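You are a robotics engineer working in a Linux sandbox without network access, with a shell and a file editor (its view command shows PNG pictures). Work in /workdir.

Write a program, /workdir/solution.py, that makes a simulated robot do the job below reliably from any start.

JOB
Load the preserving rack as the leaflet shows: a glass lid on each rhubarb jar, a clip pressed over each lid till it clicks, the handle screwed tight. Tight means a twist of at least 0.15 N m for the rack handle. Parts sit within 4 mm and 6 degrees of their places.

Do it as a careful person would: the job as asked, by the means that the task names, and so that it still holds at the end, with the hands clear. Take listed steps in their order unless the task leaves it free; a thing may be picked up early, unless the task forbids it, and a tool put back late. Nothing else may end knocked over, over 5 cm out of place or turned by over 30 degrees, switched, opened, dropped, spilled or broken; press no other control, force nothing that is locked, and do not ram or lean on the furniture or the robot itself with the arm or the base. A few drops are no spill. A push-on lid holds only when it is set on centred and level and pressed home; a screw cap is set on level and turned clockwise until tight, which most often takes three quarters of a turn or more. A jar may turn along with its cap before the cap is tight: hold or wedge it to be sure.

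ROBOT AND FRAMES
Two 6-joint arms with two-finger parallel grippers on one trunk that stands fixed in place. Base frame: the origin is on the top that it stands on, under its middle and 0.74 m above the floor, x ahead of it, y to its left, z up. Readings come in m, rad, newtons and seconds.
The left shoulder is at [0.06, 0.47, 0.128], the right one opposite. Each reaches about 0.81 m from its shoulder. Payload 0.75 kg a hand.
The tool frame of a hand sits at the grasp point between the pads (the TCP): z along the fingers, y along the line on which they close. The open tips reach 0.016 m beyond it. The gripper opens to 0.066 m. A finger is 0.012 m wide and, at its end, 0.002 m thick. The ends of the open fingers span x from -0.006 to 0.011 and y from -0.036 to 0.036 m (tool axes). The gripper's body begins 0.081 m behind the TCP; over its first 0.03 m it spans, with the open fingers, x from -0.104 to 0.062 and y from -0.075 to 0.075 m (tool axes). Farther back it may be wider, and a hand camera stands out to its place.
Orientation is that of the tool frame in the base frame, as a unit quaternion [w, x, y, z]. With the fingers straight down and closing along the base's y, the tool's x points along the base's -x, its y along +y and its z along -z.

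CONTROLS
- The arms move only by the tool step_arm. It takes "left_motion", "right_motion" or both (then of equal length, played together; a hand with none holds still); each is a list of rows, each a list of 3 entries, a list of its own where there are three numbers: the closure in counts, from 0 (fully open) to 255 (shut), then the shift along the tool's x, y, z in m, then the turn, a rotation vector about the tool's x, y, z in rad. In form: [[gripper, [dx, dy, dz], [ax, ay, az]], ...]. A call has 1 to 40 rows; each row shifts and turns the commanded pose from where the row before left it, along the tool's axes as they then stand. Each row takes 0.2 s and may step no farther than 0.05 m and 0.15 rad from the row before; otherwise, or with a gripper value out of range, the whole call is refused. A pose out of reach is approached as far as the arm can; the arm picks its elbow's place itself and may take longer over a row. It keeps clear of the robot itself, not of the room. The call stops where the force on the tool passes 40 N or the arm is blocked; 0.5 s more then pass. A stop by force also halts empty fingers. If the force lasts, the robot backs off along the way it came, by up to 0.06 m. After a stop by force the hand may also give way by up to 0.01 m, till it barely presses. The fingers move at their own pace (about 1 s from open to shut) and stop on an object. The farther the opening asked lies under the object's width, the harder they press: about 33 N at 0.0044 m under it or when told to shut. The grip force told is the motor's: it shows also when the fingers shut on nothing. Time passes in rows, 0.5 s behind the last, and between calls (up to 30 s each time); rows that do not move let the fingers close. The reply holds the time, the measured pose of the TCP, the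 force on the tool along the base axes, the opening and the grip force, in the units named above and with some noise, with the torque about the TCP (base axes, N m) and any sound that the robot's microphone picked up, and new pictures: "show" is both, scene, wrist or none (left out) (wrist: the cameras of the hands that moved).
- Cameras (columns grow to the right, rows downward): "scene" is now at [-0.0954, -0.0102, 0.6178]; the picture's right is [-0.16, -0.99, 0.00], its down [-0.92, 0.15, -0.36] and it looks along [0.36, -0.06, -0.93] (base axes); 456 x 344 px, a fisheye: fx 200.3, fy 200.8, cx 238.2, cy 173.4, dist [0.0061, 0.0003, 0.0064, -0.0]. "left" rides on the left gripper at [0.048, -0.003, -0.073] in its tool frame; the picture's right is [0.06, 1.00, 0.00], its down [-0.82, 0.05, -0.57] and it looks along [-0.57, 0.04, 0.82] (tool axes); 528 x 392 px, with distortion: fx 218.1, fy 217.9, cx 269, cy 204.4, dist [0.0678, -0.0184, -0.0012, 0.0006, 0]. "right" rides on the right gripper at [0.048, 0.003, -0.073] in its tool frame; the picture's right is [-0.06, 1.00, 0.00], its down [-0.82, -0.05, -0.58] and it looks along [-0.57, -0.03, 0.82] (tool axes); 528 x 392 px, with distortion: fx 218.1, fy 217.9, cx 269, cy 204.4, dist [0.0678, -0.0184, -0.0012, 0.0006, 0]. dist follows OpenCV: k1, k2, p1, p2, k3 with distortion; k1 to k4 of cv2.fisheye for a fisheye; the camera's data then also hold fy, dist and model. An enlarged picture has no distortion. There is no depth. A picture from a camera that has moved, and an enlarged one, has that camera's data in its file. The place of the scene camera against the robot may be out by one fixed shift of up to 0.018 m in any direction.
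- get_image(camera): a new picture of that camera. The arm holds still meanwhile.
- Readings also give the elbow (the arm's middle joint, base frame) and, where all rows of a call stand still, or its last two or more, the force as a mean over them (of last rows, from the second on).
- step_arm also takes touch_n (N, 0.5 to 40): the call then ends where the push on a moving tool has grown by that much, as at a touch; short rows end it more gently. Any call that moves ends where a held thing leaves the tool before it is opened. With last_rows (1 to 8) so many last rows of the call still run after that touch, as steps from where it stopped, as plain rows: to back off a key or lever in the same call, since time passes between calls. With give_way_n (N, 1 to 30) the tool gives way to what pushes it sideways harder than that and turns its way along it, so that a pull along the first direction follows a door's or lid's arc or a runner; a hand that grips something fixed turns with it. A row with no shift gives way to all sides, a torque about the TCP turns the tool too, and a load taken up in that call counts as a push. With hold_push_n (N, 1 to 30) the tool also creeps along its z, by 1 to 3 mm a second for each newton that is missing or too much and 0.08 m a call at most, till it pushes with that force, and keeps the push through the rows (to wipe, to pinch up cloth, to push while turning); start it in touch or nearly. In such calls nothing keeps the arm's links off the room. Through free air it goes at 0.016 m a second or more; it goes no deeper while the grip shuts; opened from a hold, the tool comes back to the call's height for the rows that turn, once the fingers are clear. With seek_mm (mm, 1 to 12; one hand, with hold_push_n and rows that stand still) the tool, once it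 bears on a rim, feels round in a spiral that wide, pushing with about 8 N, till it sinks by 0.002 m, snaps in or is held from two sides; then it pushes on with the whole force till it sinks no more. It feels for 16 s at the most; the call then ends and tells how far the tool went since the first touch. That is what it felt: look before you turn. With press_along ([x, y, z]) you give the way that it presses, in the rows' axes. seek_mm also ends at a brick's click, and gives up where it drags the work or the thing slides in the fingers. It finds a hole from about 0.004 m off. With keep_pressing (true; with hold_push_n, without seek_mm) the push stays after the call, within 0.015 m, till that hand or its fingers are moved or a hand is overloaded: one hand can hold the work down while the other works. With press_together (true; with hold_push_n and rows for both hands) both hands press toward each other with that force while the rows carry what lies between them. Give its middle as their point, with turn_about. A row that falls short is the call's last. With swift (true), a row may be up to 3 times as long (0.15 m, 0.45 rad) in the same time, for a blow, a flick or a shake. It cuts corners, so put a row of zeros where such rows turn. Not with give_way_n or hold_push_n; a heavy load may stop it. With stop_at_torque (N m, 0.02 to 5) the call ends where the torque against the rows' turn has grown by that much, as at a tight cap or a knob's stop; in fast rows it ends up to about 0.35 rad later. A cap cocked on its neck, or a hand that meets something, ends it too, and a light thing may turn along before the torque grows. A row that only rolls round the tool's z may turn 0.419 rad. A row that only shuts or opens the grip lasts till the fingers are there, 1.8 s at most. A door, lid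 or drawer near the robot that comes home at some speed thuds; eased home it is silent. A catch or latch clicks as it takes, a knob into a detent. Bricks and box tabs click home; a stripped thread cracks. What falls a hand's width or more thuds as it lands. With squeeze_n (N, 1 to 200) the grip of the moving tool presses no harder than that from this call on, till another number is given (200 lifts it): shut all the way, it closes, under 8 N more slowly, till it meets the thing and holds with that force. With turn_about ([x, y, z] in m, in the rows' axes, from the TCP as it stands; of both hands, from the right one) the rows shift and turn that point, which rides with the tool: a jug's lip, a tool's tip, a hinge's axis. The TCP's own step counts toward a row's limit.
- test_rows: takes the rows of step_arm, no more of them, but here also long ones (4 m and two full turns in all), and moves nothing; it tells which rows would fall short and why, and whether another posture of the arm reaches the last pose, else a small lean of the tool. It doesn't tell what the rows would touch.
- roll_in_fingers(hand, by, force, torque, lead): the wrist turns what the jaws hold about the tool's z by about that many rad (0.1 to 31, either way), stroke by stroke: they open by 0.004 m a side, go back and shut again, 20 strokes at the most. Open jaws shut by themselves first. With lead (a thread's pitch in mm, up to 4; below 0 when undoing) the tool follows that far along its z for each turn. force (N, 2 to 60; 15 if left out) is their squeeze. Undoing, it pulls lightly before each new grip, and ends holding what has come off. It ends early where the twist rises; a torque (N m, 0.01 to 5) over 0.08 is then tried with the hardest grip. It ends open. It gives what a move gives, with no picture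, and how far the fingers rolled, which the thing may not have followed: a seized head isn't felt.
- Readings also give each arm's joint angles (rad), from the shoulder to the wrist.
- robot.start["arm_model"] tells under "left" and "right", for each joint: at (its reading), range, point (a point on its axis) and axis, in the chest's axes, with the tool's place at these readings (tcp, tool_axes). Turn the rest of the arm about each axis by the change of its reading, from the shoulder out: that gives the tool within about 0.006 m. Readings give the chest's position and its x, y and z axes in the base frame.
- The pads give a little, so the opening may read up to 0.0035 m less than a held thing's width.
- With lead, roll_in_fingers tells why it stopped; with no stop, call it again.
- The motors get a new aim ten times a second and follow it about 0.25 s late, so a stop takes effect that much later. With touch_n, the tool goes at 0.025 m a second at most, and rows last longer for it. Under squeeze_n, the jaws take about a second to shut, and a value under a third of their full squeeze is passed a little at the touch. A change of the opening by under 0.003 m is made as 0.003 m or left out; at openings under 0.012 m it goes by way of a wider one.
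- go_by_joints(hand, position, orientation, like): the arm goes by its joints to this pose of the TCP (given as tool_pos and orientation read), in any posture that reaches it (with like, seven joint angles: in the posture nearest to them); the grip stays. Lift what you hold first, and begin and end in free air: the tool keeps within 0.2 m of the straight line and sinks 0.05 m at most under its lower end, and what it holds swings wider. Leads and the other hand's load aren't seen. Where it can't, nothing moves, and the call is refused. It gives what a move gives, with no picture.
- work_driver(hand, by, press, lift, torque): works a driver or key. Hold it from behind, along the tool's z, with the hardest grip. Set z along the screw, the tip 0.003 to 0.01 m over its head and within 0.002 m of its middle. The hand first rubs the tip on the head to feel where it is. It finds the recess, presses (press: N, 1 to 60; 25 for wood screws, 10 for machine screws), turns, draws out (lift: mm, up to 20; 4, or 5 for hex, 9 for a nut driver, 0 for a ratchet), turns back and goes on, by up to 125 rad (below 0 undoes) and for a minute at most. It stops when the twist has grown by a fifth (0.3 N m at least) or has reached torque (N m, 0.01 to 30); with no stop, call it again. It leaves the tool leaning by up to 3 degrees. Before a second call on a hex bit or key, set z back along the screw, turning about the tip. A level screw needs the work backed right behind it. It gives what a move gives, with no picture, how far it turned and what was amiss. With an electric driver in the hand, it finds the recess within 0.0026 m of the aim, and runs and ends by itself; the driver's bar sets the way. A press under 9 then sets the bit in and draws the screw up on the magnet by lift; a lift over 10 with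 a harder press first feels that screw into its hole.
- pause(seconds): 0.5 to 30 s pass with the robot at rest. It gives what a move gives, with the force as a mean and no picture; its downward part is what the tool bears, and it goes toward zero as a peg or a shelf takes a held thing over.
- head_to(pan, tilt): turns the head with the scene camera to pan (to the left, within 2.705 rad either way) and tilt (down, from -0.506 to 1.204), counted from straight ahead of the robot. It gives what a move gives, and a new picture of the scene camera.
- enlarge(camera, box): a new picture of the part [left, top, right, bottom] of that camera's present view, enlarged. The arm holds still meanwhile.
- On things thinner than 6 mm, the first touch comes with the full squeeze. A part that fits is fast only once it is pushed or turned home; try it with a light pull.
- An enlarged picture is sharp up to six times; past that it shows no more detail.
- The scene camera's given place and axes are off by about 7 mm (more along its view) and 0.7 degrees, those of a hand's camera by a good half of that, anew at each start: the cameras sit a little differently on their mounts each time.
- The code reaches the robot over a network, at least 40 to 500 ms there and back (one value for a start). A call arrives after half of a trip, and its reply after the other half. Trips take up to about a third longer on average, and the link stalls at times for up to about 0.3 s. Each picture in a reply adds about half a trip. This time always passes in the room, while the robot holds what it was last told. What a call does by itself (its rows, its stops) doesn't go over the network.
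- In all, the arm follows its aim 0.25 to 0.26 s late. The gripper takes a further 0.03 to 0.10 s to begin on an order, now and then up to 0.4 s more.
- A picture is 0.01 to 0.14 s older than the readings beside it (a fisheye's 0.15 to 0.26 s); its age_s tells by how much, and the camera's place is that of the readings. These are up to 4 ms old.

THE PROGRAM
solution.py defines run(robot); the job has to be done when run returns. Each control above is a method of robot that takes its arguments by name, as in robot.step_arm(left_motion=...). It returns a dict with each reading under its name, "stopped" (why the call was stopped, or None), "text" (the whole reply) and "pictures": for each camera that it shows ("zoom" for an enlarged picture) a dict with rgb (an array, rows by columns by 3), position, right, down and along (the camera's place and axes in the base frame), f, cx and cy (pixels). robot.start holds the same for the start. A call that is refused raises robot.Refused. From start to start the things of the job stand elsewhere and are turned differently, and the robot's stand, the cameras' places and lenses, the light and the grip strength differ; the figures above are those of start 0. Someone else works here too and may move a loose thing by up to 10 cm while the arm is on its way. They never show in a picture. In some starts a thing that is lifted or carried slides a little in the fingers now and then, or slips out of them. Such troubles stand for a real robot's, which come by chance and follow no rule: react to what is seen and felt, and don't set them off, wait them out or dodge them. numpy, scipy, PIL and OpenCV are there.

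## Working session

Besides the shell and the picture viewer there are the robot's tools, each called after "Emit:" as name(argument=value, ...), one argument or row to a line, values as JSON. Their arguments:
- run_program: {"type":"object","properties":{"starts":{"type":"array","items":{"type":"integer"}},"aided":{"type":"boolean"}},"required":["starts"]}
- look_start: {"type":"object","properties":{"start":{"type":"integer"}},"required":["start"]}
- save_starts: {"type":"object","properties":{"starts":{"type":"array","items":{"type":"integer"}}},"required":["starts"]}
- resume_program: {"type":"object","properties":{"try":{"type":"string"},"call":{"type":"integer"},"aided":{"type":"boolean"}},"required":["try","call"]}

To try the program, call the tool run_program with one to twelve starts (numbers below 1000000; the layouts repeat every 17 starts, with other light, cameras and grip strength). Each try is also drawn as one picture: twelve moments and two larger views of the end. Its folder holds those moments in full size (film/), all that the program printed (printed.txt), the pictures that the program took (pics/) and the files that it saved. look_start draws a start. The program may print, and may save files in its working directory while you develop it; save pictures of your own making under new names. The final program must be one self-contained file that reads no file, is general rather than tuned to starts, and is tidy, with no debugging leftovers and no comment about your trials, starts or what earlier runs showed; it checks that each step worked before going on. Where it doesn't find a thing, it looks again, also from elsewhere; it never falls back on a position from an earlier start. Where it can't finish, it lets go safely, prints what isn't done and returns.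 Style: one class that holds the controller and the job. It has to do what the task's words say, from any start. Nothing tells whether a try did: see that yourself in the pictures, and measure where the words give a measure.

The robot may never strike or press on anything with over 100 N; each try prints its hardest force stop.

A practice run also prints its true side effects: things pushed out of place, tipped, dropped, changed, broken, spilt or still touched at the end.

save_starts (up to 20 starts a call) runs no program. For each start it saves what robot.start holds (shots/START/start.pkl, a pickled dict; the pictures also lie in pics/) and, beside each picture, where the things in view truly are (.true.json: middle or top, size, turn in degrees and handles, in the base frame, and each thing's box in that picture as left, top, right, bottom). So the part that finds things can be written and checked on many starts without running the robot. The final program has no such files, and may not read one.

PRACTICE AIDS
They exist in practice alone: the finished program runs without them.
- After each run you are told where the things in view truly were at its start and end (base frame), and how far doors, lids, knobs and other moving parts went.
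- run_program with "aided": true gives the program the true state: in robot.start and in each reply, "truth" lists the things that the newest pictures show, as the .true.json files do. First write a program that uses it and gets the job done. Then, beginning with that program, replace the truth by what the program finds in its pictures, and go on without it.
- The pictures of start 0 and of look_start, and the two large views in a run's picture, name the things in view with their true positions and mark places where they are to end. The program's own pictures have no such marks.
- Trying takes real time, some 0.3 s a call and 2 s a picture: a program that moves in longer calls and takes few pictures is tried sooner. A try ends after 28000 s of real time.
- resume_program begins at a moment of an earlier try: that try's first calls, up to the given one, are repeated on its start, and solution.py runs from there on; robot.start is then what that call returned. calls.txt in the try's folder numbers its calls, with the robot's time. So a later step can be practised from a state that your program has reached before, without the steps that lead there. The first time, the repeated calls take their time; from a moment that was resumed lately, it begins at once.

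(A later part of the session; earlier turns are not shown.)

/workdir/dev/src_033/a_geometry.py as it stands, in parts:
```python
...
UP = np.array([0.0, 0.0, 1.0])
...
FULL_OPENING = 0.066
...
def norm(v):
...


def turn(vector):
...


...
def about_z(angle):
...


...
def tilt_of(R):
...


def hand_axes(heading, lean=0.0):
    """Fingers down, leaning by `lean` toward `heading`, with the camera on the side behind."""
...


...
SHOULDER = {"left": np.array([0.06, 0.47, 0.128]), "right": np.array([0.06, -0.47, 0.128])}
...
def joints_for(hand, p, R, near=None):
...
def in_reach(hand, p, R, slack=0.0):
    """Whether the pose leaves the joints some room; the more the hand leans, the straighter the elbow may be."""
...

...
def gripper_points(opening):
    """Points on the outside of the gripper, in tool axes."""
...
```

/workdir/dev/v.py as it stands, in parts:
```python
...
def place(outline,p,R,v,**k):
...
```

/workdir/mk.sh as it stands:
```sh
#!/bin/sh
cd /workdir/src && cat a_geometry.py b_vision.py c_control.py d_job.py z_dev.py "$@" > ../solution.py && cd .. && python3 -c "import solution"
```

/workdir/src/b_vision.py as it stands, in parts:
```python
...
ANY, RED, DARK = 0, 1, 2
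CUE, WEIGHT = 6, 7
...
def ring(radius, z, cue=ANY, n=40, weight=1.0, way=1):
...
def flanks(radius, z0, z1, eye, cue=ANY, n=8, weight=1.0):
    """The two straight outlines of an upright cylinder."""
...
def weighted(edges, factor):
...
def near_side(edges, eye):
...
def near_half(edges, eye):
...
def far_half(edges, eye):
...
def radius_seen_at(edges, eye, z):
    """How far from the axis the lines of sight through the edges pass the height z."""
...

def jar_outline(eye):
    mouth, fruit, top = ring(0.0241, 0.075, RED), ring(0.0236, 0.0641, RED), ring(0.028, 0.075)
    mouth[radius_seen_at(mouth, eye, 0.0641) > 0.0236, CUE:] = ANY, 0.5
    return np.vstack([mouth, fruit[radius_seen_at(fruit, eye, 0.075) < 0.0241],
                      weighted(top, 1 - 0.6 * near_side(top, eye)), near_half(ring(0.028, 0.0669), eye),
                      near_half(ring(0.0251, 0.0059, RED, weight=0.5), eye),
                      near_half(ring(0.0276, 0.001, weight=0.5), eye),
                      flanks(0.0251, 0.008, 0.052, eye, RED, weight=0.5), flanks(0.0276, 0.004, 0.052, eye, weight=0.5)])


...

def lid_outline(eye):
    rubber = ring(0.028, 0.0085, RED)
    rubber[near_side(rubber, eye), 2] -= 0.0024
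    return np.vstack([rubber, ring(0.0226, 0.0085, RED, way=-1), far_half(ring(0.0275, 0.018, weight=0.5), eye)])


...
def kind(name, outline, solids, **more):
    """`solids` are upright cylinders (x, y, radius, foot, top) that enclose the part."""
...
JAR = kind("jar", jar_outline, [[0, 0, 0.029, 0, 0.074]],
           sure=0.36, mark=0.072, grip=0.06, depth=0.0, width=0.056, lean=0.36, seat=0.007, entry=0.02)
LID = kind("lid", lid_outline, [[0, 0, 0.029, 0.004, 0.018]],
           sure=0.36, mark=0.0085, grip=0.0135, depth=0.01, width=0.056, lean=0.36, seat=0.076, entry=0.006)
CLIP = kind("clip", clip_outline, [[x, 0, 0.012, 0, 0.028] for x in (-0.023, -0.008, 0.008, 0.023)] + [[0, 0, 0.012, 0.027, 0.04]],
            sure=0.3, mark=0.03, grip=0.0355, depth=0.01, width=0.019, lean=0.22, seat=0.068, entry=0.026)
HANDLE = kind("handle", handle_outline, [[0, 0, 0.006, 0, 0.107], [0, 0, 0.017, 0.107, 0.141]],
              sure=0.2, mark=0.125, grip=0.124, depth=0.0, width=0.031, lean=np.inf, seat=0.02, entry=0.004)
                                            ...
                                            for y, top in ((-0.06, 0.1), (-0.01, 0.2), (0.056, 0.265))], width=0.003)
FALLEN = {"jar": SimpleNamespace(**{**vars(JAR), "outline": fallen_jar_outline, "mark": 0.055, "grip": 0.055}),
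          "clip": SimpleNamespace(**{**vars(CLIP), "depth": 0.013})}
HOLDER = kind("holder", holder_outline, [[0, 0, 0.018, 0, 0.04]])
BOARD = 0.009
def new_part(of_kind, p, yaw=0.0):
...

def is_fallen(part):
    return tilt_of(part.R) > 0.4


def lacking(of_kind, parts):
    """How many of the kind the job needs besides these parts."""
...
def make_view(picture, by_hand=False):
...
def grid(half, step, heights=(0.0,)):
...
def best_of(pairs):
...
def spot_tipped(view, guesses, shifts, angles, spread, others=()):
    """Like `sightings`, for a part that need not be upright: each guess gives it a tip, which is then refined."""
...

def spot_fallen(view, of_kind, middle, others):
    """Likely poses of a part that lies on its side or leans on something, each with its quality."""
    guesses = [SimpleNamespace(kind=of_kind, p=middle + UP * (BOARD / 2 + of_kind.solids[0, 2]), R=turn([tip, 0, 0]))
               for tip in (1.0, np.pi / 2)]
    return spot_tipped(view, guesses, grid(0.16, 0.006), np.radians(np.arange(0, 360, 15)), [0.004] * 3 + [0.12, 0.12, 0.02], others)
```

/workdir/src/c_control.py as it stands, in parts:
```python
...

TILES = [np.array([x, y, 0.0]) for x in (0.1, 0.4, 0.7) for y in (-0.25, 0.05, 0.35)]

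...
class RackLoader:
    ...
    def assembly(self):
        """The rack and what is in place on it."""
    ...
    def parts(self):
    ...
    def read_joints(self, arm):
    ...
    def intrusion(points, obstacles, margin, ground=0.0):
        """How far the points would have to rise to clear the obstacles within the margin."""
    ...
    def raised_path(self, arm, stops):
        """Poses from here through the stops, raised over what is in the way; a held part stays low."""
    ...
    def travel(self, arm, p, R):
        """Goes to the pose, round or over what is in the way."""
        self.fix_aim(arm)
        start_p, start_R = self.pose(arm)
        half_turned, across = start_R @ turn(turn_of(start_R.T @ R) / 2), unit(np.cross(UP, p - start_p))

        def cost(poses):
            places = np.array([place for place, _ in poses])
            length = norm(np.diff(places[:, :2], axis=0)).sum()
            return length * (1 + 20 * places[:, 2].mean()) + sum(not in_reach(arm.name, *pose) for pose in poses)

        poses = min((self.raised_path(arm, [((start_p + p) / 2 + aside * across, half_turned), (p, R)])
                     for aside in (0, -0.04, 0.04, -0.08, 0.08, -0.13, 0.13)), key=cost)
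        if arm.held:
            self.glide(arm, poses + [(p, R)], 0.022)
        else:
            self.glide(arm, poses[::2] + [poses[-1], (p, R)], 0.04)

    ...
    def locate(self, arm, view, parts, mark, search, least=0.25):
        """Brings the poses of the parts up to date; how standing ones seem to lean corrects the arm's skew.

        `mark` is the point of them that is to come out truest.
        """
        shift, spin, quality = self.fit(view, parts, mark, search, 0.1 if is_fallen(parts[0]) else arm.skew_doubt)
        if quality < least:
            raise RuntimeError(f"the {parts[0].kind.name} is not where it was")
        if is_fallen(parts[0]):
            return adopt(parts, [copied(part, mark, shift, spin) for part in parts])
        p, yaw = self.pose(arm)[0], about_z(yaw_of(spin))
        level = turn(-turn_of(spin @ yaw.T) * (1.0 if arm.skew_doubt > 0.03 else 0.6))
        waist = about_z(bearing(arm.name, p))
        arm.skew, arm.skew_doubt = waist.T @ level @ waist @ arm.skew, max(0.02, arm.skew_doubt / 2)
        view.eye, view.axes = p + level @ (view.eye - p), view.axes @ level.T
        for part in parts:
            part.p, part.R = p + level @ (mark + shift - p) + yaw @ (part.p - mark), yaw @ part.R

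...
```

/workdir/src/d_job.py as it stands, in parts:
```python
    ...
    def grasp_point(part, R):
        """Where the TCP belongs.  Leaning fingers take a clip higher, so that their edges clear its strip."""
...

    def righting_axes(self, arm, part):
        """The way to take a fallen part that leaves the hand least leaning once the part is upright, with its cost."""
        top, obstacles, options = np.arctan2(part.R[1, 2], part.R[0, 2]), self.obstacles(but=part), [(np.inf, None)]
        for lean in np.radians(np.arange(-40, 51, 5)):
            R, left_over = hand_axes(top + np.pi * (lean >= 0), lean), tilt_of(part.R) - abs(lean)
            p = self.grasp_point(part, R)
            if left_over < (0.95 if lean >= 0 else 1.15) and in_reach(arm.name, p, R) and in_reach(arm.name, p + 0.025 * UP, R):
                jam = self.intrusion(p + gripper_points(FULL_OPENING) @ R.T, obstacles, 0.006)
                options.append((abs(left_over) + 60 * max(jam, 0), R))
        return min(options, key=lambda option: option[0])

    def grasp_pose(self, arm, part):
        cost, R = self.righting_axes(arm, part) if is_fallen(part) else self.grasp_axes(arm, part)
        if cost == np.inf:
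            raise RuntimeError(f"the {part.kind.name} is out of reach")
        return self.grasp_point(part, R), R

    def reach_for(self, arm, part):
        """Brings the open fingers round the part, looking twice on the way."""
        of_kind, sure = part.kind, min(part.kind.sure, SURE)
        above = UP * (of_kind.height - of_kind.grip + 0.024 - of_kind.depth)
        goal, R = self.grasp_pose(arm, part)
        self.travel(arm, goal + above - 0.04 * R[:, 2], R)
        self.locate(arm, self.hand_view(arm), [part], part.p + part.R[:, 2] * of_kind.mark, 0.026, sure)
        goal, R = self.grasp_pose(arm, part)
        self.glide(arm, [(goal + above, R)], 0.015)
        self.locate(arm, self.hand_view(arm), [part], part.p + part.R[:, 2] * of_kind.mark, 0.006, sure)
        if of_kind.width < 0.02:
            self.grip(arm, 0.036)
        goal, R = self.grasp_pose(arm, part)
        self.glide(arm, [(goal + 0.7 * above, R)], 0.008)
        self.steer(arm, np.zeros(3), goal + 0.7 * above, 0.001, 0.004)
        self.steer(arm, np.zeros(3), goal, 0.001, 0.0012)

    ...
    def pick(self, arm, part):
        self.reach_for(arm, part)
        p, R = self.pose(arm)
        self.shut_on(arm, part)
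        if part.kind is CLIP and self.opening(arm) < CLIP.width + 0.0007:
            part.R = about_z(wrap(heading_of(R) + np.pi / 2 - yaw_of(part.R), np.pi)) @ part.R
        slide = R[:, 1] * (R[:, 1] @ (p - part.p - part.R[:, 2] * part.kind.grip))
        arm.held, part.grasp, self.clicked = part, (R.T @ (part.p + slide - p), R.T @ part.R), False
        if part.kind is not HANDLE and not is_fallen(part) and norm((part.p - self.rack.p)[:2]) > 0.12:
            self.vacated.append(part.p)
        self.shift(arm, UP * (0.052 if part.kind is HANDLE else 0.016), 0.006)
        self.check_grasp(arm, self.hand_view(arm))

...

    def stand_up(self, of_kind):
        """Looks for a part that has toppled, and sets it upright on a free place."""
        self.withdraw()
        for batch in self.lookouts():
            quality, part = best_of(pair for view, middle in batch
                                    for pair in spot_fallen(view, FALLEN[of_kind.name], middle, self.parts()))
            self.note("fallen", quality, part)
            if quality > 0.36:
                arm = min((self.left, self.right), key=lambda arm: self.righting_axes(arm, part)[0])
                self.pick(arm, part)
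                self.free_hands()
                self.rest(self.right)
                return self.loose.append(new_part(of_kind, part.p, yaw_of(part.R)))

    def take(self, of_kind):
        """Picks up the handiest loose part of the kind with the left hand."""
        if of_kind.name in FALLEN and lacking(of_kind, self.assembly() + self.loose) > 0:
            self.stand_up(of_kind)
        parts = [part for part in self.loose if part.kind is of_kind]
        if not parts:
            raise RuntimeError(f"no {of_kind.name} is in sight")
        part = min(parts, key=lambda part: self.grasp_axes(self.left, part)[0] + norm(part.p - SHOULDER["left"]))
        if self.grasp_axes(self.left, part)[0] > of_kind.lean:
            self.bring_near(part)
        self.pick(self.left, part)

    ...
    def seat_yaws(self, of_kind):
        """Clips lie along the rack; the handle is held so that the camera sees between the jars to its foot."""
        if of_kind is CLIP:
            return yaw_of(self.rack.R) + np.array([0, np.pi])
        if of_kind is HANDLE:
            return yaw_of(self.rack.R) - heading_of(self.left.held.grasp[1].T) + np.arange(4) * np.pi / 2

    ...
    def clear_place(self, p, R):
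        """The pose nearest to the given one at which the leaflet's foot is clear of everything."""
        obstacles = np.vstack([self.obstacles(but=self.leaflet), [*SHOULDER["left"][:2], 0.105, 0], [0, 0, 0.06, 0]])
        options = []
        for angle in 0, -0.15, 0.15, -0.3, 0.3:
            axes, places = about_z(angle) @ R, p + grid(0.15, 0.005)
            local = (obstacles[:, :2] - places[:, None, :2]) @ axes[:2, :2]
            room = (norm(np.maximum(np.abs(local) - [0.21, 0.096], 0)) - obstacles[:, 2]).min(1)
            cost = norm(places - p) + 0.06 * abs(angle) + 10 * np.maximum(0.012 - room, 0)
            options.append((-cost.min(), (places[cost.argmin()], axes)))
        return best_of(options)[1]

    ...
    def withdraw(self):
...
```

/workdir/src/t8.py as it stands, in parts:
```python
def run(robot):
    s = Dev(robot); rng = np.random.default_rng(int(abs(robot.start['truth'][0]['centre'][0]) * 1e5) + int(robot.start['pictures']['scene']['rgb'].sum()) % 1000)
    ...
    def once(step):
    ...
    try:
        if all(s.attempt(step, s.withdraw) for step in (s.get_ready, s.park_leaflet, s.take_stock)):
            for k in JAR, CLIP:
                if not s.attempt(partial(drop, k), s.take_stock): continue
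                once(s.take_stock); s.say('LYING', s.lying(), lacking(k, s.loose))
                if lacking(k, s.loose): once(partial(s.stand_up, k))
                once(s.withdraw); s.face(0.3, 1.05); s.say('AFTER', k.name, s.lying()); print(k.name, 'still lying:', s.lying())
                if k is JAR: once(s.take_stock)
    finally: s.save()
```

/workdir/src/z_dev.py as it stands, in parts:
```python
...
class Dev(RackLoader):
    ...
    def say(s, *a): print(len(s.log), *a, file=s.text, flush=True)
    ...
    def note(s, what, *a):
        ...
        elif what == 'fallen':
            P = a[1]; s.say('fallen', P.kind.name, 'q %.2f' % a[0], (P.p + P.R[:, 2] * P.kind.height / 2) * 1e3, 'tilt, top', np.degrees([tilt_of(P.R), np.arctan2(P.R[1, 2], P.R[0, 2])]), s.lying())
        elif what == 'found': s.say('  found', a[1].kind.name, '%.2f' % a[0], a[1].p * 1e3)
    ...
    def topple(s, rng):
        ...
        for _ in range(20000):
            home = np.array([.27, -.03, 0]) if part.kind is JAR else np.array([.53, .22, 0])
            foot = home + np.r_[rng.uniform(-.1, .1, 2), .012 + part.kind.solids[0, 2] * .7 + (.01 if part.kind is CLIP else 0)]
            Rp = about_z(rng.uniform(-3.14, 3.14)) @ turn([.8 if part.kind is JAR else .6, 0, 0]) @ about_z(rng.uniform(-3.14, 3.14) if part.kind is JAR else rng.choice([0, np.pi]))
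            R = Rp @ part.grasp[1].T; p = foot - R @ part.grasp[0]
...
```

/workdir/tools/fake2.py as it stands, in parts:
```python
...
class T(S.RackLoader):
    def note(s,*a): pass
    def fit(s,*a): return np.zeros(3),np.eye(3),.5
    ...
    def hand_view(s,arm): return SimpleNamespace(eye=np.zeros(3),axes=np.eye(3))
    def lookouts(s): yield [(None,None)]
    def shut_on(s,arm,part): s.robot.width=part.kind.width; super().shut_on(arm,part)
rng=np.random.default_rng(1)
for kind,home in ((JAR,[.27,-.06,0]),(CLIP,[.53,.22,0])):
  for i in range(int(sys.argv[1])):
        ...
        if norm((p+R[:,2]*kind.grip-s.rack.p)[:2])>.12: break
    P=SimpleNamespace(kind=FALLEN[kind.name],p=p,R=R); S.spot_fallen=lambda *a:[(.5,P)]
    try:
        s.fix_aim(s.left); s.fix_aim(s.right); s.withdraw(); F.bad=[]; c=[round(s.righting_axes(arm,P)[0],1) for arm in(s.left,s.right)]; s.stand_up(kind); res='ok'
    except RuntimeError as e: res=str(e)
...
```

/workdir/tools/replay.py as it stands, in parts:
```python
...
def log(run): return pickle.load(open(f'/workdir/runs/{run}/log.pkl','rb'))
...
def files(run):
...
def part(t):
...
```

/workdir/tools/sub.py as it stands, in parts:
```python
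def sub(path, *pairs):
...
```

View /workdir/view/a.png

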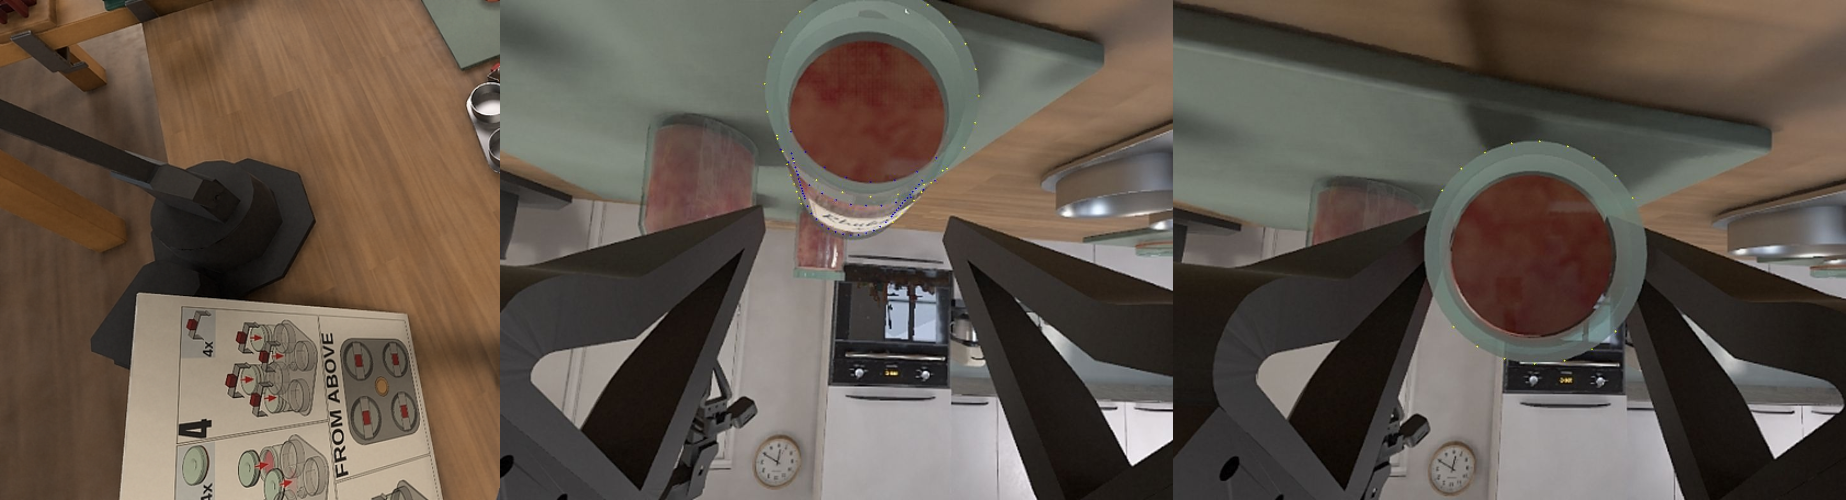

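```bash
cd /workdir/src; python3 - <<'E'
import sys,re
sys.path.insert(0,'../tools')
from sub import sub
s=open('b_vision.py').read()
a,b=s.index('def jar_outline'),s.index('def lid_outline')
s=s[:a]+'''def jar_mouth(eye):
    mouth, fruit = ring(0.0241, 0.075, RED), ring(0.0236, 0.0641, RED)
    mouth[radius_seen_at(mouth, eye, 0.0641) > 0.0236, CUE:] = ANY, 0.5
    return np.vstack([mouth, fruit[radius_seen_at(fruit, eye, 0.075) < 0.0241]])


def jar_outline(eye):
    top = ring(0.028, 0.075)
    return np.vstack([jar_mouth(eye), weighted(top, 1 - 0.6 * near_side(top, eye)), near_half(ring(0.028, 0.0669), eye),
                      near_half(ring(0.0251, 0.0059, RED, weight=0.5), eye),
                      near_half(ring(0.0276, 0.001, weight=0.5), eye),
                      flanks(0.0251, 0.008, 0.052, eye, RED, weight=0.5), flanks(0.0276, 0.004, 0.052, eye, weight=0.5)])


def fallen_jar_outline(eye):
    """The red fruit from any side, and the pale band that tells the jar's mouth from its foot."""
    foot = far_half(ring(0.0251, 0.0059, RED, way=-1), eye) if eye[2] < 0 else near_half(ring(0.0251, 0.0059, RED), eye)
    return np.vstack([weighted(jar_mouth(eye), 0.6 * (eye[2] - 0.075 > 0.4 * norm(eye[:2]))), foot,
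                      near_half(ring(0.028, 0.0669, RED, way=-1), eye), ring(0.028, 0.075, n=24, weight=0.5),
                      flanks(0.0251, 0.008, 0.058, eye, RED, n=14), flanks(0.0276, 0.004, 0.075, eye, weight=0.5)])


'''+s[b:]
a,b=s.index('FALLEN = {'),s.index('HOLDER = kind')
s=s[:a]+s[b:]
s=s.replace('''LID = kind("lid"''','''FALLEN_JAR = kind("fallen jar", fallen_jar_outline, JAR.solids, sure=0.36, mark=0.055, grip=0.055, depth=0.0, width=0.056)
LID = kind("lid"''')
s=s.replace('''def is_fallen(part):
    return tilt_of(part.R) > 0.4


''','')
s=s[:s.index('def spot_fallen')]+'''def spot_fallen_jar(view, middle, others):
    """Likely poses of a jar that lies on its side or leans on something, each with its quality."""
    guesses = [SimpleNamespace(kind=FALLEN_JAR, p=middle + 0.033 * UP, R=turn([tip, 0, 0])) for tip in (1.0, np.pi / 2)]
    found = spot_tipped(view, guesses, grid(0.16, 0.006), np.radians(np.arange(0, 360, 15)), [0.004] * 3 + [0.12, 0.12, 0.02], others)
    return [(quality, jar) for quality, jar in found
            if all(norm((jar.p + jar.R[:, 2] * JAR.height / 2 - other.p)[:2]) > 0.04 for other in others)]
'''
open('b_vision.py','w').write(s)
sub('c_control.py',
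'''        shift, spin, quality = self.fit(view, parts, mark, search, 0.1 if is_fallen(parts[0]) else arm.skew_doubt)''',
'''        fallen = parts[0].kind is FALLEN_JAR
        shift, spin, quality = self.fit(view, parts, mark, search, 0.1 if fallen else arm.skew_doubt)''',
'''        if is_fallen(parts[0]):''','''        if fallen:''',
'''        """Goes to the pose, round or over what is in the way."""''','''        """Goes to the pose, round or over what is in the way; the hand turns the long way round if the wrist needs that."""''',
'''        poses = min((self.raised_path(arm, [((start_p + p) / 2 + aside * across, half_turned), (p, R)])
                     for aside in (0, -0.04, 0.04, -0.08, 0.08, -0.13, 0.13)), key=cost)
''','''        halfways = [((start_p + p) / 2 + aside * across, half_turned) for aside in (0, -0.04, 0.04, -0.08, 0.08, -0.13, 0.13)]
        if abs(self.read_joints(arm)[5] - joints_for(arm.name, p, R)[5]) > 2:
            halfways.append(((start_p + p) / 2, about_z(np.pi) @ half_turned))
        poses = min((self.raised_path(arm, [halfway, (p, R)]) for halfway in halfways), key=cost)
''',
'''TILES = [''','''# The feet of the arms and the camera's mast: x, y, radius and top.
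FIXTURES = np.array([[*SHOULDER["left"][:2], 0.105, 0.3], [*SHOULDER["right"][:2], 0.105, 0.3], [0, 0, 0.06, 0.7]])

TILES = [''')
s=open('d_job.py').read()
a,b=s.index('    def righting_axes'),s.index('    def grasp_pose')
s=s[:a]+'''    def righting_axes(self, arm, jar):
        """The way to take a fallen jar that leaves the hand least leaning once the jar is upright, with its cost."""
        mouth, options = np.arctan2(jar.R[1, 2], jar.R[0, 2]), [(np.inf, None)]
        obstacles = np.vstack([self.obstacles(), FIXTURES])
        for lean in np.radians(np.arange(-40, 51, 5)):
            R, left_over = hand_axes(mouth + np.pi * (lean >= 0), lean), abs(tilt_of(jar.R) - abs(lean))
            p = self.grasp_point(jar, R)
            jam = self.intrusion(p + gripper_points(FULL_OPENING) @ R.T, obstacles, 0.006)
            if left_over < (0.95 if lean >= 0 else 1.15) and jam < 0.03 and all(in_reach(arm.name, p + lift * UP, R) for lift in (0, 0.025)):
                options.append((left_over + 60 * max(jam, 0), R))
        return min(options, key=lambda option: option[0])

'''+s[b:]
a,b=s.index('    def stand_up'),s.index('        parts = [part for part in self.loose if part.kind is of_kind]')
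s=s[:a]+'''    def stand_jar_up(self):
        """Looks for a jar that has toppled, and sets it upright on a free place."""
        self.withdraw()
        for batch in self.lookouts():
            quality, jar = best_of([(0, None)] + [pair for view, middle in batch for pair in spot_fallen_jar(view, middle, self.parts())])
            self.note("fallen", quality, jar)
            if quality > FALLEN_JAR.sure:
                self.pick(min((self.left, self.right), key=lambda arm: self.righting_axes(arm, jar)[0]), jar)
                self.withdraw()
                self.loose.append(new_part(JAR, jar.p))
                return

    def take(self, of_kind):
        """Picks up the handiest loose part of the kind with the left hand."""
        if of_kind is JAR and lacking(JAR, self.assembly() + self.loose):
            self.stand_jar_up()
'''+s[b:]
open('d_job.py','w').write(s)
sub('d_job.py','''self.righting_axes(arm, part) if is_fallen(part) else''','''self.righting_axes(arm, part) if part.kind is FALLEN_JAR else''',
'''        if of_kind.width < 0.02:''','''        if of_kind is CLIP:''',
'''        if part.kind is not HANDLE and not is_fallen(part) and norm(''','''        if part.kind.name in ("jar", "lid", "clip") and norm(''',
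'''[self.obstacles(but=self.leaflet), [*SHOULDER["left"][:2], 0.105, 0], [0, 0, 0.06, 0]])''','''[self.obstacles(but=self.leaflet), FIXTURES])''')
sub('z_dev.py','''            P = a[1]; s.say(''','''            P = a[1]; P and s.say(''',
'''home = np.array([.27, -.03, 0])''','''home = np.array([.29, -.05, 0])''','''turn([.8 if''','''turn([.75 if''','''.012 + part.kind.solids''','''.009 + part.kind.solids''')
sub('t8.py','for k in JAR, CLIP:','for k in JAR,:','once(partial(s.stand_up, k))','once(s.stand_jar_up)','''                if k is JAR: once(s.take_stock)
''','')
E
cd ..; ./mk.sh t8.py; cat > /tmp/t.py <<'E'
import sys,time; sys.path.insert(0,'/workdir/tools')
from replay import *
np.set_printoptions(precision=0,suppress=True)
def raw(run,call):
    (cam,pic),=log(run)[call-1][3].items()
    return S.make_view(dict(pic,rgb=cv2.imread(f'/workdir/runs/{run}/pics/'+files(run)[call])[:,:,::-1]))
for run,call,mid in (('033_start136',215,S.TILES[4]),('033_start136',224,[.3,0,0]),('034_start28',90,S.TILES[1]),('034_start9',94,S.TILES[1]),('034_start0',98,S.TILES[2])):
    F=sorted(S.spot_fallen_jar(raw(run,call),np.array(mid),[]),key=lambda f:-f[0]); print(*['%.2f %s t%.0f h%.0f |'%(q,P.p*1e3,np.degrees(S.tilt_of(P.R)),np.degrees(np.arctan2(P.R[1,2],P.R[0,2]))) for q,P in F[:3]])
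E
python3 /tmp/t.py; sed -i 's/((JAR,\[.27,-.06,0\]),(CLIP,\[.53,.22,0\]))/((JAR,[.27,-.06,0]),)/; s/FALLEN\[kind.name\]/FALLEN_JAR/; s/S.spot_fallen=/S.spot_fallen_jar=/; s/s.stand_up(kind)/s.stand_jar_up()/; s/yield \[(None,None)\]/yield [(None,None)]/' tools/fake2.py; timeout 400 python3 tools/fake2.py 16
```

```text
0.46 [282.   2.  31.] t56 h41 | 0.37 [277.  -1.  29.] t79 h32 | 0.31 [397. 117.  37.] t102 h18 |
0.55 [285.  -9.  22.] t56 h40 | 0.24 [279.  -7.  29.] t77 h25 | 0.23 [441.  92.  33.] t83 h138 |
0.52 [205. -33.  38.] t91 h140 | 0.35 [152.  13.  29.] t87 h-39 | 0.35 [197. -27.  37.] t60 h145 |
0.49 [170.  25.  34.] t91 h155 | 0.27 [114.  52.  29.] t65 h-30 | 0.23 [ 158. -100.   31.] t102 h-27 |
0.39 [ 81. 315.  30.] t96 h29 | 0.38 [140. 345.  27.] t83 h-152 | 0.35 [129. 338.  30.] t55 h-140 |
jar [27.  3.  3.] -128 [1.0, 0.7] ok 0
jar [ 36. -10.   3.] -28 [inf, 0.7] ok 0
jar [34. -8.  3.] 18 [inf, inf] the fallen jar is out of reach 0
jar [18. -1.  3.] 14 [1.4, 1.4] ok 0
jar [24. -0.  3.] -71 [inf, 0.7] ok 0
jar [ 26. -13.   3.] -35 [inf, 0.7] ok 0
jar [ 21. -11.   3.] 90 [0.7, 0.9] ok 5 left [ 0.3 -0.1  0.1] [-0.9  1.1  0.5 -0.7  1.8 -1.4]
jar [23. -6.  3.] 173 [inf, inf] the fallen jar is out of reach 0
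jar [36. -2.  3.] 15 [inf, inf] the fallen jar is out of reach 0
jar [ 23. -13.   3.] 169 [0.9, 0.9] ok 6 left [ 0.3 -0.1  0.1] [-0.9  1.2  0.3 -0.9  1.9 -1.4]
jar [ 27. -14.   3.] 44 [0.7, 1.0] ok 5 left [ 0.3 -0.1  0.1] [-0.9  1.1  0.5 -0.7  1.8 -1.4]
jar [33. -4.  3.] 150 [0.7, 0.7] ok 5 left [ 0.3 -0.1  0.1] [-0.9  1.1  0.5 -0.7  1.8 -1.4]
jar [18. -5.  3.] -15 [inf, 0.7] ok 0
jar [18. -3.  3.] 127 [inf, inf] the fallen jar is out of reach 0
jar [ 29. -11.   3.] 122 [0.8, 0.7] ok 4 right [ 0.2 -0.   0.1] [ 1.4  0.9  0.8 -0.6  2.1  2.3]
jar [27. -6.  3.] 91 [0.9, inf] ok 6 left [ 0.3 -0.1  0.1] [-0.9  1.2  0.3 -0.9  1.9 -1.4]
```

```bash
cd /workdir; sed -i 's/if of_kind is JAR and lacking(JAR, self.assembly() + self.loose):/if of_kind is JAR and lacking(JAR, self.assembly() + self.loose) > 0:/' src/d_job.py; ./mk.sh t8.py
```

```text
(no output)
```

Emit:
run_program(
  starts=[3,31,4,10,12,17,19,24],
  aided=true,
)

```text
start 3: the program ran to its end; ended at 190 s after 85 calls; force stops 0; side effects: none; picture: runs/035_start3/film.png
truly, at the start (base frame, m): preserving rack middle [0.374, 0.111, 0.014], turned 60.0 degrees; rhubarb jar middle [0.159, -0.107, 0.047], turned 48.0 degrees; glass lid middle [0.582, 0.156, 0.018], turned 39.0 degrees; rhubarb jar middle [0.249, -0.06, 0.047], turned 16.0 degrees; glass lid middle [0.647, 0.222, 0.018], turned 39.0 degrees; rhubarb jar middle [0.207, -0.214, 0.047], turned 61.0 degrees; glass lid middle [0.522, 0.23, 0.018], turned 39.0 degrees; rhubarb jar middle [0.302, -0.157, 0.047], turned 28.0 degrees; glass lid middle [0.587, 0.296, 0.018], turned 39.0 degrees; spring clip middle [0.746, 0.263, 0.029], turned 43.0 degrees; spring clip middle [0.707, 0.311, 0.029], turned 34.0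 degrees; spring clip middle [0.668, 0.36, 0.029], turned 41.0 degrees; spring clip middle [0.629, 0.408, 0.029], turned 36.0 degrees; rack handle middle [0.052, -0.129, 0.08], turned 36.0 degrees; preserving rack leaflet middle [0.257, 0.342, 0.133], turned 37.0 degrees; lid board middle [0.606, 0.285, 0.005], turned 39.0 degrees
truly, at the end (base frame, m): preserving rack middle [0.374, 0.111, 0.014], turned 60.0 degrees; rhubarb jar middle [0.159, -0.107, 0.047], turned 48.0 degrees; glass lid middle [0.582, 0.156, 0.018], turned 39.0 degrees; rhubarb jar middle [0.315, -0.009, 0.038], turned -176.0 degrees; glass lid middle [0.647, 0.222, 0.018], turned 39.0 degrees; rhubarb jar middle [0.207, -0.214, 0.047], turned 61.0 degrees; glass lid middle [0.522, 0.23, 0.018], turned 39.0 degrees; rhubarb jar middle [0.302, -0.157, 0.047], turned 28.0 degrees; glass lid middle [0.587, 0.296, 0.018], turned 39.0 degrees; spring clip middle [0.746, 0.263, 0.029], turned 43.0 degrees; spring clip middle [0.707, 0.311, 0.029], turned 34.0 degrees; spring clip middle [0.668, 0.36, 0.029], turned 41.0 degrees; spring clip middle [0.629, 0.408, 0.029], turned 36.0 degrees; rack handle middle [0.052, -0.129, 0.08], turned 36.0 degrees; lid board middle [0.606, 0.285, 0.005], turned 39.0 degrees; citrus press lever middle [0.631, 0.786, 0.386], turned to 80.0 degrees (shut 80.0, open 0.0)
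truly, parts that move: citrus press lever turns from 80 (shut) to 0 (open) degrees: 80 at the start, 80 to 80 on the way, 80 at the end
jar still lying: []

start 31: the program ran to its end; ended at 326 s after 137 calls; force stops 0; side effects: none; picture: runs/035_start31/film.png
truly, at the start (base frame, m): preserving rack middle [0.368, 0.128, 0.014], turned 59.0 degrees; rhubarb jar middle [0.164, -0.117, 0.047], turned 61.0 degrees; glass lid middle [0.604, 0.135, 0.018], turned 46.0 degrees; rhubarb jar middle [0.241, -0.051, 0.047], turned 29.0 degrees; glass lid middle [0.661, 0.208, 0.018], turned 46.0 degrees; rhubarb jar middle [0.234, -0.211, 0.047], turned 74.0 degrees; glass lid middle [0.536, 0.201, 0.018], turned 46.0 degrees; rhubarb jar middle [0.314, -0.134, 0.047], turned 41.0 degrees; glass lid middle [0.593, 0.274, 0.018], turned 46.0 degrees; spring clip middle [0.754, 0.261, 0.029], turned 50.0 degrees; spring clip middle [0.71, 0.305, 0.029], turned 41.0 degrees; spring clip middle [0.665, 0.348, 0.029], turned 48.0 degrees; spring clip middle [0.62, 0.391, 0.029], turned 43.0 degrees; rack handle middle [0.064, -0.163, 0.08], turned 49.0 degrees; preserving rack leaflet middle [0.28, 0.356, 0.133], turned 42.0 degrees; lid board middle [0.613, 0.266, 0.005], turned 46.0 degrees
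truly, at the end (base frame, m): preserving rack middle [0.318, 0.179, 0.014], turned 59.0 degrees; rhubarb jar middle [0.164, -0.117, 0.047], turned 61.0 degrees; glass lid middle [0.604, 0.135, 0.018], turned 46.0 degrees; rhubarb jar middle [0.243, -0.045, 0.047], turned -32.0 degrees; glass lid middle [0.661, 0.208, 0.018], turned 46.0 degrees; rhubarb jar middle [0.234, -0.211, 0.047], turned 74.0 degrees; glass lid middle [0.536, 0.201, 0.018], turned 46.0 degrees; rhubarb jar middle [0.314, -0.134, 0.047], turned 41.0 degrees; glass lid middle [0.593, 0.274, 0.018], turned 46.0 degrees; spring clip middle [0.754, 0.261, 0.029], turned 50.0 degrees; spring clip middle [0.71, 0.305, 0.029], turned 41.0 degrees; spring clip middle [0.665, 0.348, 0.029], turned 48.0 degrees; spring clip middle [0.62, 0.391, 0.029], turned 43.0 degrees; rack handle middle [0.064, -0.163, 0.08], turned 49.0 degrees; lid board middle [0.613, 0.266, 0.005], turned 46.0 degrees; jar board middle [0.198, -0.146, 0.025], turned 49.0 degrees
jar still lying: []

start 4: the program ran to its end; ended at 298 s after 129 calls; force stops 0; side effects: none; picture: runs/035_start4/film.png
truly, at the start (base frame, m): preserving rack middle [0.379, 0.111, 0.014], turned 29.0 degrees; rhubarb jar middle [0.159, -0.11, 0.047], turned 57.0 degrees; glass lid middle [0.594, 0.152, 0.018], turned 39.0 degrees; rhubarb jar middle [0.24, -0.049, 0.047], turned 25.0 degrees; glass lid middle [0.658, 0.218, 0.018], turned 39.0 degrees; rhubarb jar middle [0.223, -0.209, 0.047], turned 70.0 degrees; glass lid middle [0.533, 0.226, 0.018], turned 39.0 degrees; rhubarb jar middle [0.308, -0.138, 0.047], turned 37.0 degrees; glass lid middle [0.598, 0.292, 0.018], turned 39.0 degrees; spring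 clip middle [0.757, 0.26, 0.029], turned 43.0 degrees; spring clip middle [0.718, 0.308, 0.029], turned 34.0 degrees; spring clip middle [0.678, 0.356, 0.029], turned 41.0 degrees; spring clip middle [0.639, 0.404, 0.029], turned 36.0 degrees; rack handle middle [0.057, -0.148, 0.08], turned 45.0 degrees; preserving rack leaflet middle [0.183, 0.263, 0.133], turned 43.0 degrees; lid board middle [0.617, 0.281, 0.005], turned 39.0 degrees
truly, at the end (base frame, m): preserving rack middle [0.379, 0.111, 0.014], turned 29.0 degrees; rhubarb jar middle [0.159, -0.11, 0.047], turned 57.0 degrees; glass lid middle [0.594, 0.152, 0.018], turned 39.0 degrees; rhubarb jar middle [0.243, -0.047, 0.047], turned 118.0 degrees; glass lid middle [0.658, 0.218, 0.018], turned 39.0 degrees; rhubarb jar middle [0.223, -0.209, 0.047], turned 70.0 degrees; glass lid middle [0.533, 0.226, 0.018], turned 39.0 degrees; rhubarb jar middle [0.308, -0.138, 0.047], turned 37.0 degrees; glass lid middle [0.598, 0.292, 0.018], turned 39.0 degrees; spring clip middle [0.757, 0.26, 0.029], turned 43.0 degrees; spring clip middle [0.718, 0.308, 0.029], turned 34.0 degrees; spring clip middle [0.678, 0.356, 0.029], turned 41.0 degrees; spring clip middle [0.639, 0.404, 0.029], turned 36.0 degrees; rack handle middle [0.057, -0.148, 0.08], turned 45.0 degrees; lid board middle [0.617, 0.281, 0.005], turned 39.0 degrees; jar board middle [0.191, -0.141, 0.025], turned 45.0 degrees
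jar still lying: []

start 10: the program ran to its end; ended at 247 s after 101 calls; force stops 0; side effects: none; picture: runs/035_start10/film.png
truly, at the start (base frame, m): preserving rack middle [0.363, 0.127, 0.014], turned 30.0 degrees; rhubarb jar middle [0.162, -0.117, 0.047], turned 54.0 degrees; glass lid middle [0.605, 0.162, 0.018], turned 44.0 degrees; rhubarb jar middle [0.246, -0.061, 0.047], turned 22.0 degrees; glass lid middle [0.664, 0.234, 0.018], turned 44.0 degrees; rhubarb jar middle [0.22, -0.219, 0.047], turned 67.0 degrees; glass lid middle [0.538, 0.23, 0.018], turned 44.0 degrees; rhubarb jar middle [0.308, -0.153, 0.047], turned 34.0 degrees; glass lid middle [0.597, 0.301, 0.018], turned 44.0 degrees; spring clip middle [0.758, 0.284, 0.029], turned 48.0 degrees; spring clip middle [0.715, 0.329, 0.029], turned 39.0 degrees; spring clip middle [0.671, 0.373, 0.029], turned 46.0 degrees; spring clip middle [0.628, 0.417, 0.029], turned 41.0 degrees; rack handle middle [0.057, -0.151, 0.08], turned 42.0 degrees; preserving rack leaflet middle [0.264, 0.341, 0.133], turned 44.0 degrees; lid board middle [0.617, 0.293, 0.005], turned 44.0 degrees
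truly, at the end (base frame, m): preserving rack middle [0.363, 0.127, 0.014], turned 30.0 degrees; rhubarb jar middle [0.162, -0.117, 0.047], turned 54.0 degrees; glass lid middle [0.605, 0.162, 0.018], turned 44.0 degrees; rhubarb jar middle [0.247, 0.076, 0.028], turned 113.0 degrees; glass lid middle [0.664, 0.234, 0.018], turned 44.0 degrees; rhubarb jar middle [0.22, -0.219, 0.047], turned 67.0 degrees; glass lid middle [0.538, 0.23, 0.018], turned 44.0 degrees; rhubarb jar middle [0.308, -0.153, 0.047], turned 34.0 degrees; glass lid middle [0.597, 0.301, 0.018], turned 44.0 degrees; spring clip middle [0.758, 0.284, 0.029], turned 48.0 degrees; spring clip middle [0.715, 0.329, 0.029], turned 39.0 degrees; spring clip middle [0.671, 0.373, 0.029], turned 46.0 degrees; spring clip middle [0.628, 0.417, 0.029], turned 41.0 degrees; rack handle middle [0.057, -0.151, 0.08], turned 42.0 degrees; lid board middle [0.617, 0.293, 0.005], turned 44.0 degrees; jar board middle [0.192, -0.15, 0.025], turned 42.0 degrees
the fallen jar is out of reach
jar still lying: [('rhubarb jar', [0.247, 0.076, 0.028], 90, 113.0)]

start 12: the program ran to its end; ended at 295 s after 126 calls; force stops 0; side effects: none; picture: runs/035_start12/film.png
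truly, at the start (base frame, m): preserving rack middle [0.36, 0.105, 0.014], turned 48.0 degrees; rhubarb jar middle [0.172, -0.12, 0.047], turned 55.0 degrees; glass lid middle [0.609, 0.127, 0.018], turned 47.0 degrees; rhubarb jar middle [0.256, -0.064, 0.047], turned 23.0 degrees; glass lid middle [0.665, 0.201, 0.018], turned 47.0 degrees; rhubarb jar middle [0.232, -0.222, 0.047], turned 68.0 degrees; glass lid middle [0.54, 0.192, 0.018], turned 47.0 degrees; rhubarb jar middle [0.32, -0.155, 0.047], turned 35.0 degrees; glass lid middle [0.595, 0.266, 0.018], turned 47.0 degrees; spring clip middle [0.757, 0.255, 0.029], turned 51.0 degrees; spring clip middle [0.712, 0.298, 0.029], turned 42.0 degrees; spring clip middle [0.667, 0.34, 0.029], turned 49.0 degrees; spring clip middle [0.622, 0.383, 0.029], turned 44.0 degrees; rack handle middle [0.068, -0.155, 0.08], turned 43.0 degrees; preserving rack leaflet middle [0.191, 0.243, 0.133], turned 42.0 degrees; jar board middle [0.203, -0.153, 0.025], turned 43.0 degrees
truly, at the end (base frame, m): preserving rack middle [0.36, 0.105, 0.014], turned 48.0 degrees; rhubarb jar middle [0.172, -0.12, 0.047], turned 55.0 degrees; glass lid middle [0.609, 0.127, 0.018], turned 47.0 degrees; rhubarb jar middle [0.258, -0.052, 0.047], turned -41.0 degrees; glass lid middle [0.665, 0.201, 0.018], turned 47.0 degrees; rhubarb jar middle [0.232, -0.222, 0.047], turned 68.0 degrees; glass lid middle [0.54, 0.192, 0.018], turned 47.0 degrees; rhubarb jar middle [0.32, -0.155, 0.047], turned 35.0 degrees; glass lid middle [0.595, 0.266, 0.018], turned 47.0 degrees; spring clip middle [0.757, 0.255, 0.029], turned 51.0 degrees; spring clip middle [0.712, 0.298, 0.029], turned 42.0 degrees; spring clip middle [0.667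, 0.34, 0.029], turned 49.0 degrees; spring clip middle [0.622, 0.383, 0.029], turned 44.0 degrees; rack handle middle [0.068, -0.155, 0.08], turned 43.0 degrees; lid board middle [0.615, 0.258, 0.005], turned 47.0 degrees; jar board middle [0.203, -0.153, 0.025], turned 43.0 degrees
jar still lying: []

start 17: the program ran to its end; ended at 305 s after 136 calls; force stops 0; side effects: none; picture: runs/035_start17/film.png
truly, at the start (base frame, m): preserving rack middle [0.358, 0.12, 0.014], turned 35.0 degrees; rhubarb jar middle [0.184, -0.119, 0.047], turned 54.0 degrees; glass lid middle [0.621, 0.126, 0.018], turned 46.0 degrees; rhubarb jar middle [0.269, -0.064, 0.047], turned 22.0 degrees; glass lid middle [0.677, 0.2, 0.018], turned 46.0 degrees; rhubarb jar middle [0.242, -0.222, 0.047], turned 67.0 degrees; glass lid middle [0.552, 0.191, 0.018], turned 46.0 degrees; rhubarb jar middle [0.331, -0.156, 0.047], turned 34.0 degrees; glass lid middle [0.608, 0.265, 0.018], turned 46.0 degrees; spring clip middle [0.77, 0.254, 0.029], turned 50.0 degrees; spring clip middle [0.725, 0.296, 0.029], turned 41.0 degrees; spring clip middle [0.68, 0.339, 0.029], turned 48.0 degrees; spring clip middle [0.635, 0.382, 0.029], turned 43.0 degrees; rack handle middle [0.08, -0.152, 0.08], turned 42.0 degrees; preserving rack leaflet middle [0.14, 0.256, 0.133], turned 48.0 degrees; lid board middle [0.628, 0.257, 0.005], turned 46.0 degrees
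truly, at the end (base frame, m): preserving rack middle [0.358, 0.12, 0.014], turned 35.0 degrees; rhubarb jar middle [0.184, -0.119, 0.047], turned 54.0 degrees; glass lid middle [0.621, 0.126, 0.018], turned 46.0 degrees; rhubarb jar middle [0.275, -0.065, 0.047], turned -45.0 degrees; glass lid middle [0.677, 0.2, 0.018], turned 46.0 degrees; rhubarb jar middle [0.242, -0.222, 0.047], turned 67.0 degrees; glass lid middle [0.552, 0.191, 0.018], turned 46.0 degrees; rhubarb jar middle [0.331, -0.156, 0.047], turned 34.0 degrees; glass lid middle [0.608, 0.265, 0.018], turned 46.0 degrees; spring clip middle [0.77, 0.254, 0.029], turned 50.0 degrees; spring clip middle [0.725, 0.296, 0.029], turned 41.0 degrees; spring clip middle [0.68, 0.339, 0.029], turned 48.0 degrees; spring clip middle [0.635, 0.382, 0.029], turned 43.0 degrees; rack handle middle [0.08, -0.152, 0.08], turned 42.0 degrees; lid board middle [0.628, 0.257, 0.005], turned 46.0 degrees; jar board middle [0.214, -0.153, 0.025], turned 42.0 degrees
jar still lying: []

start 19: the program ran to its end; ended at 267 s after 108 calls; force stops 0; side effects: none; picture: runs/035_start19/film.png
truly, at the start (base frame, m): preserving rack middle [0.349, 0.106, 0.014], turned 28.0 degrees; rhubarb jar middle [0.176, -0.117, 0.047], turned 57.0 degrees; glass lid middle [0.614, 0.136, 0.018], turned 51.0 degrees; rhubarb jar middle [0.257, -0.057, 0.047], turned 25.0 degrees; glass lid middle [0.665, 0.214, 0.018], turned 51.0 degrees; rhubarb jar middle [0.24, -0.216, 0.047], turned 70.0 degrees; glass lid middle [0.541, 0.196, 0.018], turned 51.0 degrees; rhubarb jar middle [0.324, -0.146, 0.047], turned 37.0 degrees; glass lid middle [0.591, 0.273, 0.018], turned 51.0 degrees; spring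 clip middle [0.753, 0.275, 0.029], turned 55.0 degrees; spring clip middle [0.705, 0.314, 0.029], turned 46.0 degrees; spring clip middle [0.657, 0.353, 0.029], turned 53.0 degrees; spring clip middle [0.608, 0.392, 0.029], turned 48.0 degrees; rack handle middle [0.073, -0.156, 0.08], turned 45.0 degrees; preserving rack leaflet middle [0.225, 0.237, 0.148], turned 59.0 degrees; lid board middle [0.612, 0.267, 0.005], turned 51.0 degrees
truly, at the end (base frame, m): preserving rack middle [0.349, 0.106, 0.014], turned 28.0 degrees; rhubarb jar middle [0.176, -0.117, 0.047], turned 57.0 degrees; glass lid middle [0.614, 0.136, 0.018], turned 51.0 degrees; rhubarb jar middle [0.295, -0.006, 0.044], turned 176.0 degrees; glass lid middle [0.665, 0.214, 0.018], turned 51.0 degrees; rhubarb jar middle [0.24, -0.216, 0.047], turned 70.0 degrees; glass lid middle [0.541, 0.196, 0.018], turned 51.0 degrees; rhubarb jar middle [0.324, -0.146, 0.047], turned 37.0 degrees; glass lid middle [0.591, 0.273, 0.018], turned 51.0 degrees; spring clip middle [0.753, 0.275, 0.029], turned 55.0 degrees; spring clip middle [0.705, 0.314, 0.029], turned 46.0 degrees; spring clip middle [0.657, 0.353, 0.029], turned 53.0 degrees; spring clip middle [0.608, 0.392, 0.029], turned 48.0 degrees; rack handle middle [0.073, -0.156, 0.08], turned 45.0 degrees; lid board middle [0.612, 0.267, 0.005], turned 51.0 degrees; jar board middle [0.208, -0.149, 0.025], turned 45.0 degrees
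the fallen jar is not where it was
jar still lying: [('rhubarb jar', [0.295, -0.006, 0.044], 21, 176.0)]

start 24: the program ran to its end; ended at 308 s after 131 calls; force stops 0; side effects: none; picture: runs/035_start24/film.png
truly, at the start (base frame, m): preserving rack middle [0.321, 0.105, 0.014], turned 45.0 degrees; rhubarb jar middle [0.171, -0.116, 0.047], turned 56.0 degrees; glass lid middle [0.604, 0.164, 0.018], turned 44.0 degrees; rhubarb jar middle [0.253, -0.056, 0.047], turned 24.0 degrees; glass lid middle [0.662, 0.235, 0.018], turned 44.0 degrees; rhubarb jar middle [0.234, -0.215, 0.047], turned 69.0 degrees; glass lid middle [0.537, 0.232, 0.018], turned 44.0 degrees; rhubarb jar middle [0.319, -0.145, 0.047], turned 36.0 degrees; glass lid middle [0.596, 0.303, 0.018], turned 44.0 degrees; spring clip middle [0.757, 0.286, 0.029], turned 48.0 degrees; spring clip middle [0.713, 0.33, 0.029], turned 39.0 degrees; spring clip middle [0.67, 0.375, 0.029], turned 46.0 degrees; spring clip middle [0.627, 0.419, 0.029], turned 41.0 degrees; rack handle middle [0.068, -0.154, 0.08], turned 44.0 degrees; preserving rack leaflet middle [0.184, 0.303, 0.133], turned 35.0 degrees; lid board middle [0.615, 0.295, 0.005], turned 44.0 degrees
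truly, at the end (base frame, m): preserving rack middle [0.321, 0.105, 0.014], turned 45.0 degrees; rhubarb jar middle [0.171, -0.116, 0.047], turned 56.0 degrees; glass lid middle [0.604, 0.164, 0.018], turned 44.0 degrees; rhubarb jar middle [0.253, -0.05, 0.047], turned 90.0 degrees; glass lid middle [0.662, 0.235, 0.018], turned 44.0 degrees; rhubarb jar middle [0.234, -0.215, 0.047], turned 69.0 degrees; glass lid middle [0.537, 0.232, 0.018], turned 44.0 degrees; rhubarb jar middle [0.319, -0.145, 0.047], turned 36.0 degrees; glass lid middle [0.596, 0.303, 0.018], turned 44.0 degrees; spring clip middle [0.757, 0.286, 0.029], turned 48.0 degrees; spring clip middle [0.713, 0.33, 0.029], turned 39.0 degrees; spring clip middle [0.67, 0.375, 0.029], turned 46.0 degrees; spring clip middle [0.627, 0.419, 0.029], turned 41.0 degrees; rack handle middle [0.068, -0.154, 0.08], turned 44.0 degrees; lid board middle [0.615, 0.295, 0.005], turned 44.0 degrees; jar board middle [0.202, -0.148, 0.025], turned 44.0 degrees
jar still lying: []
```

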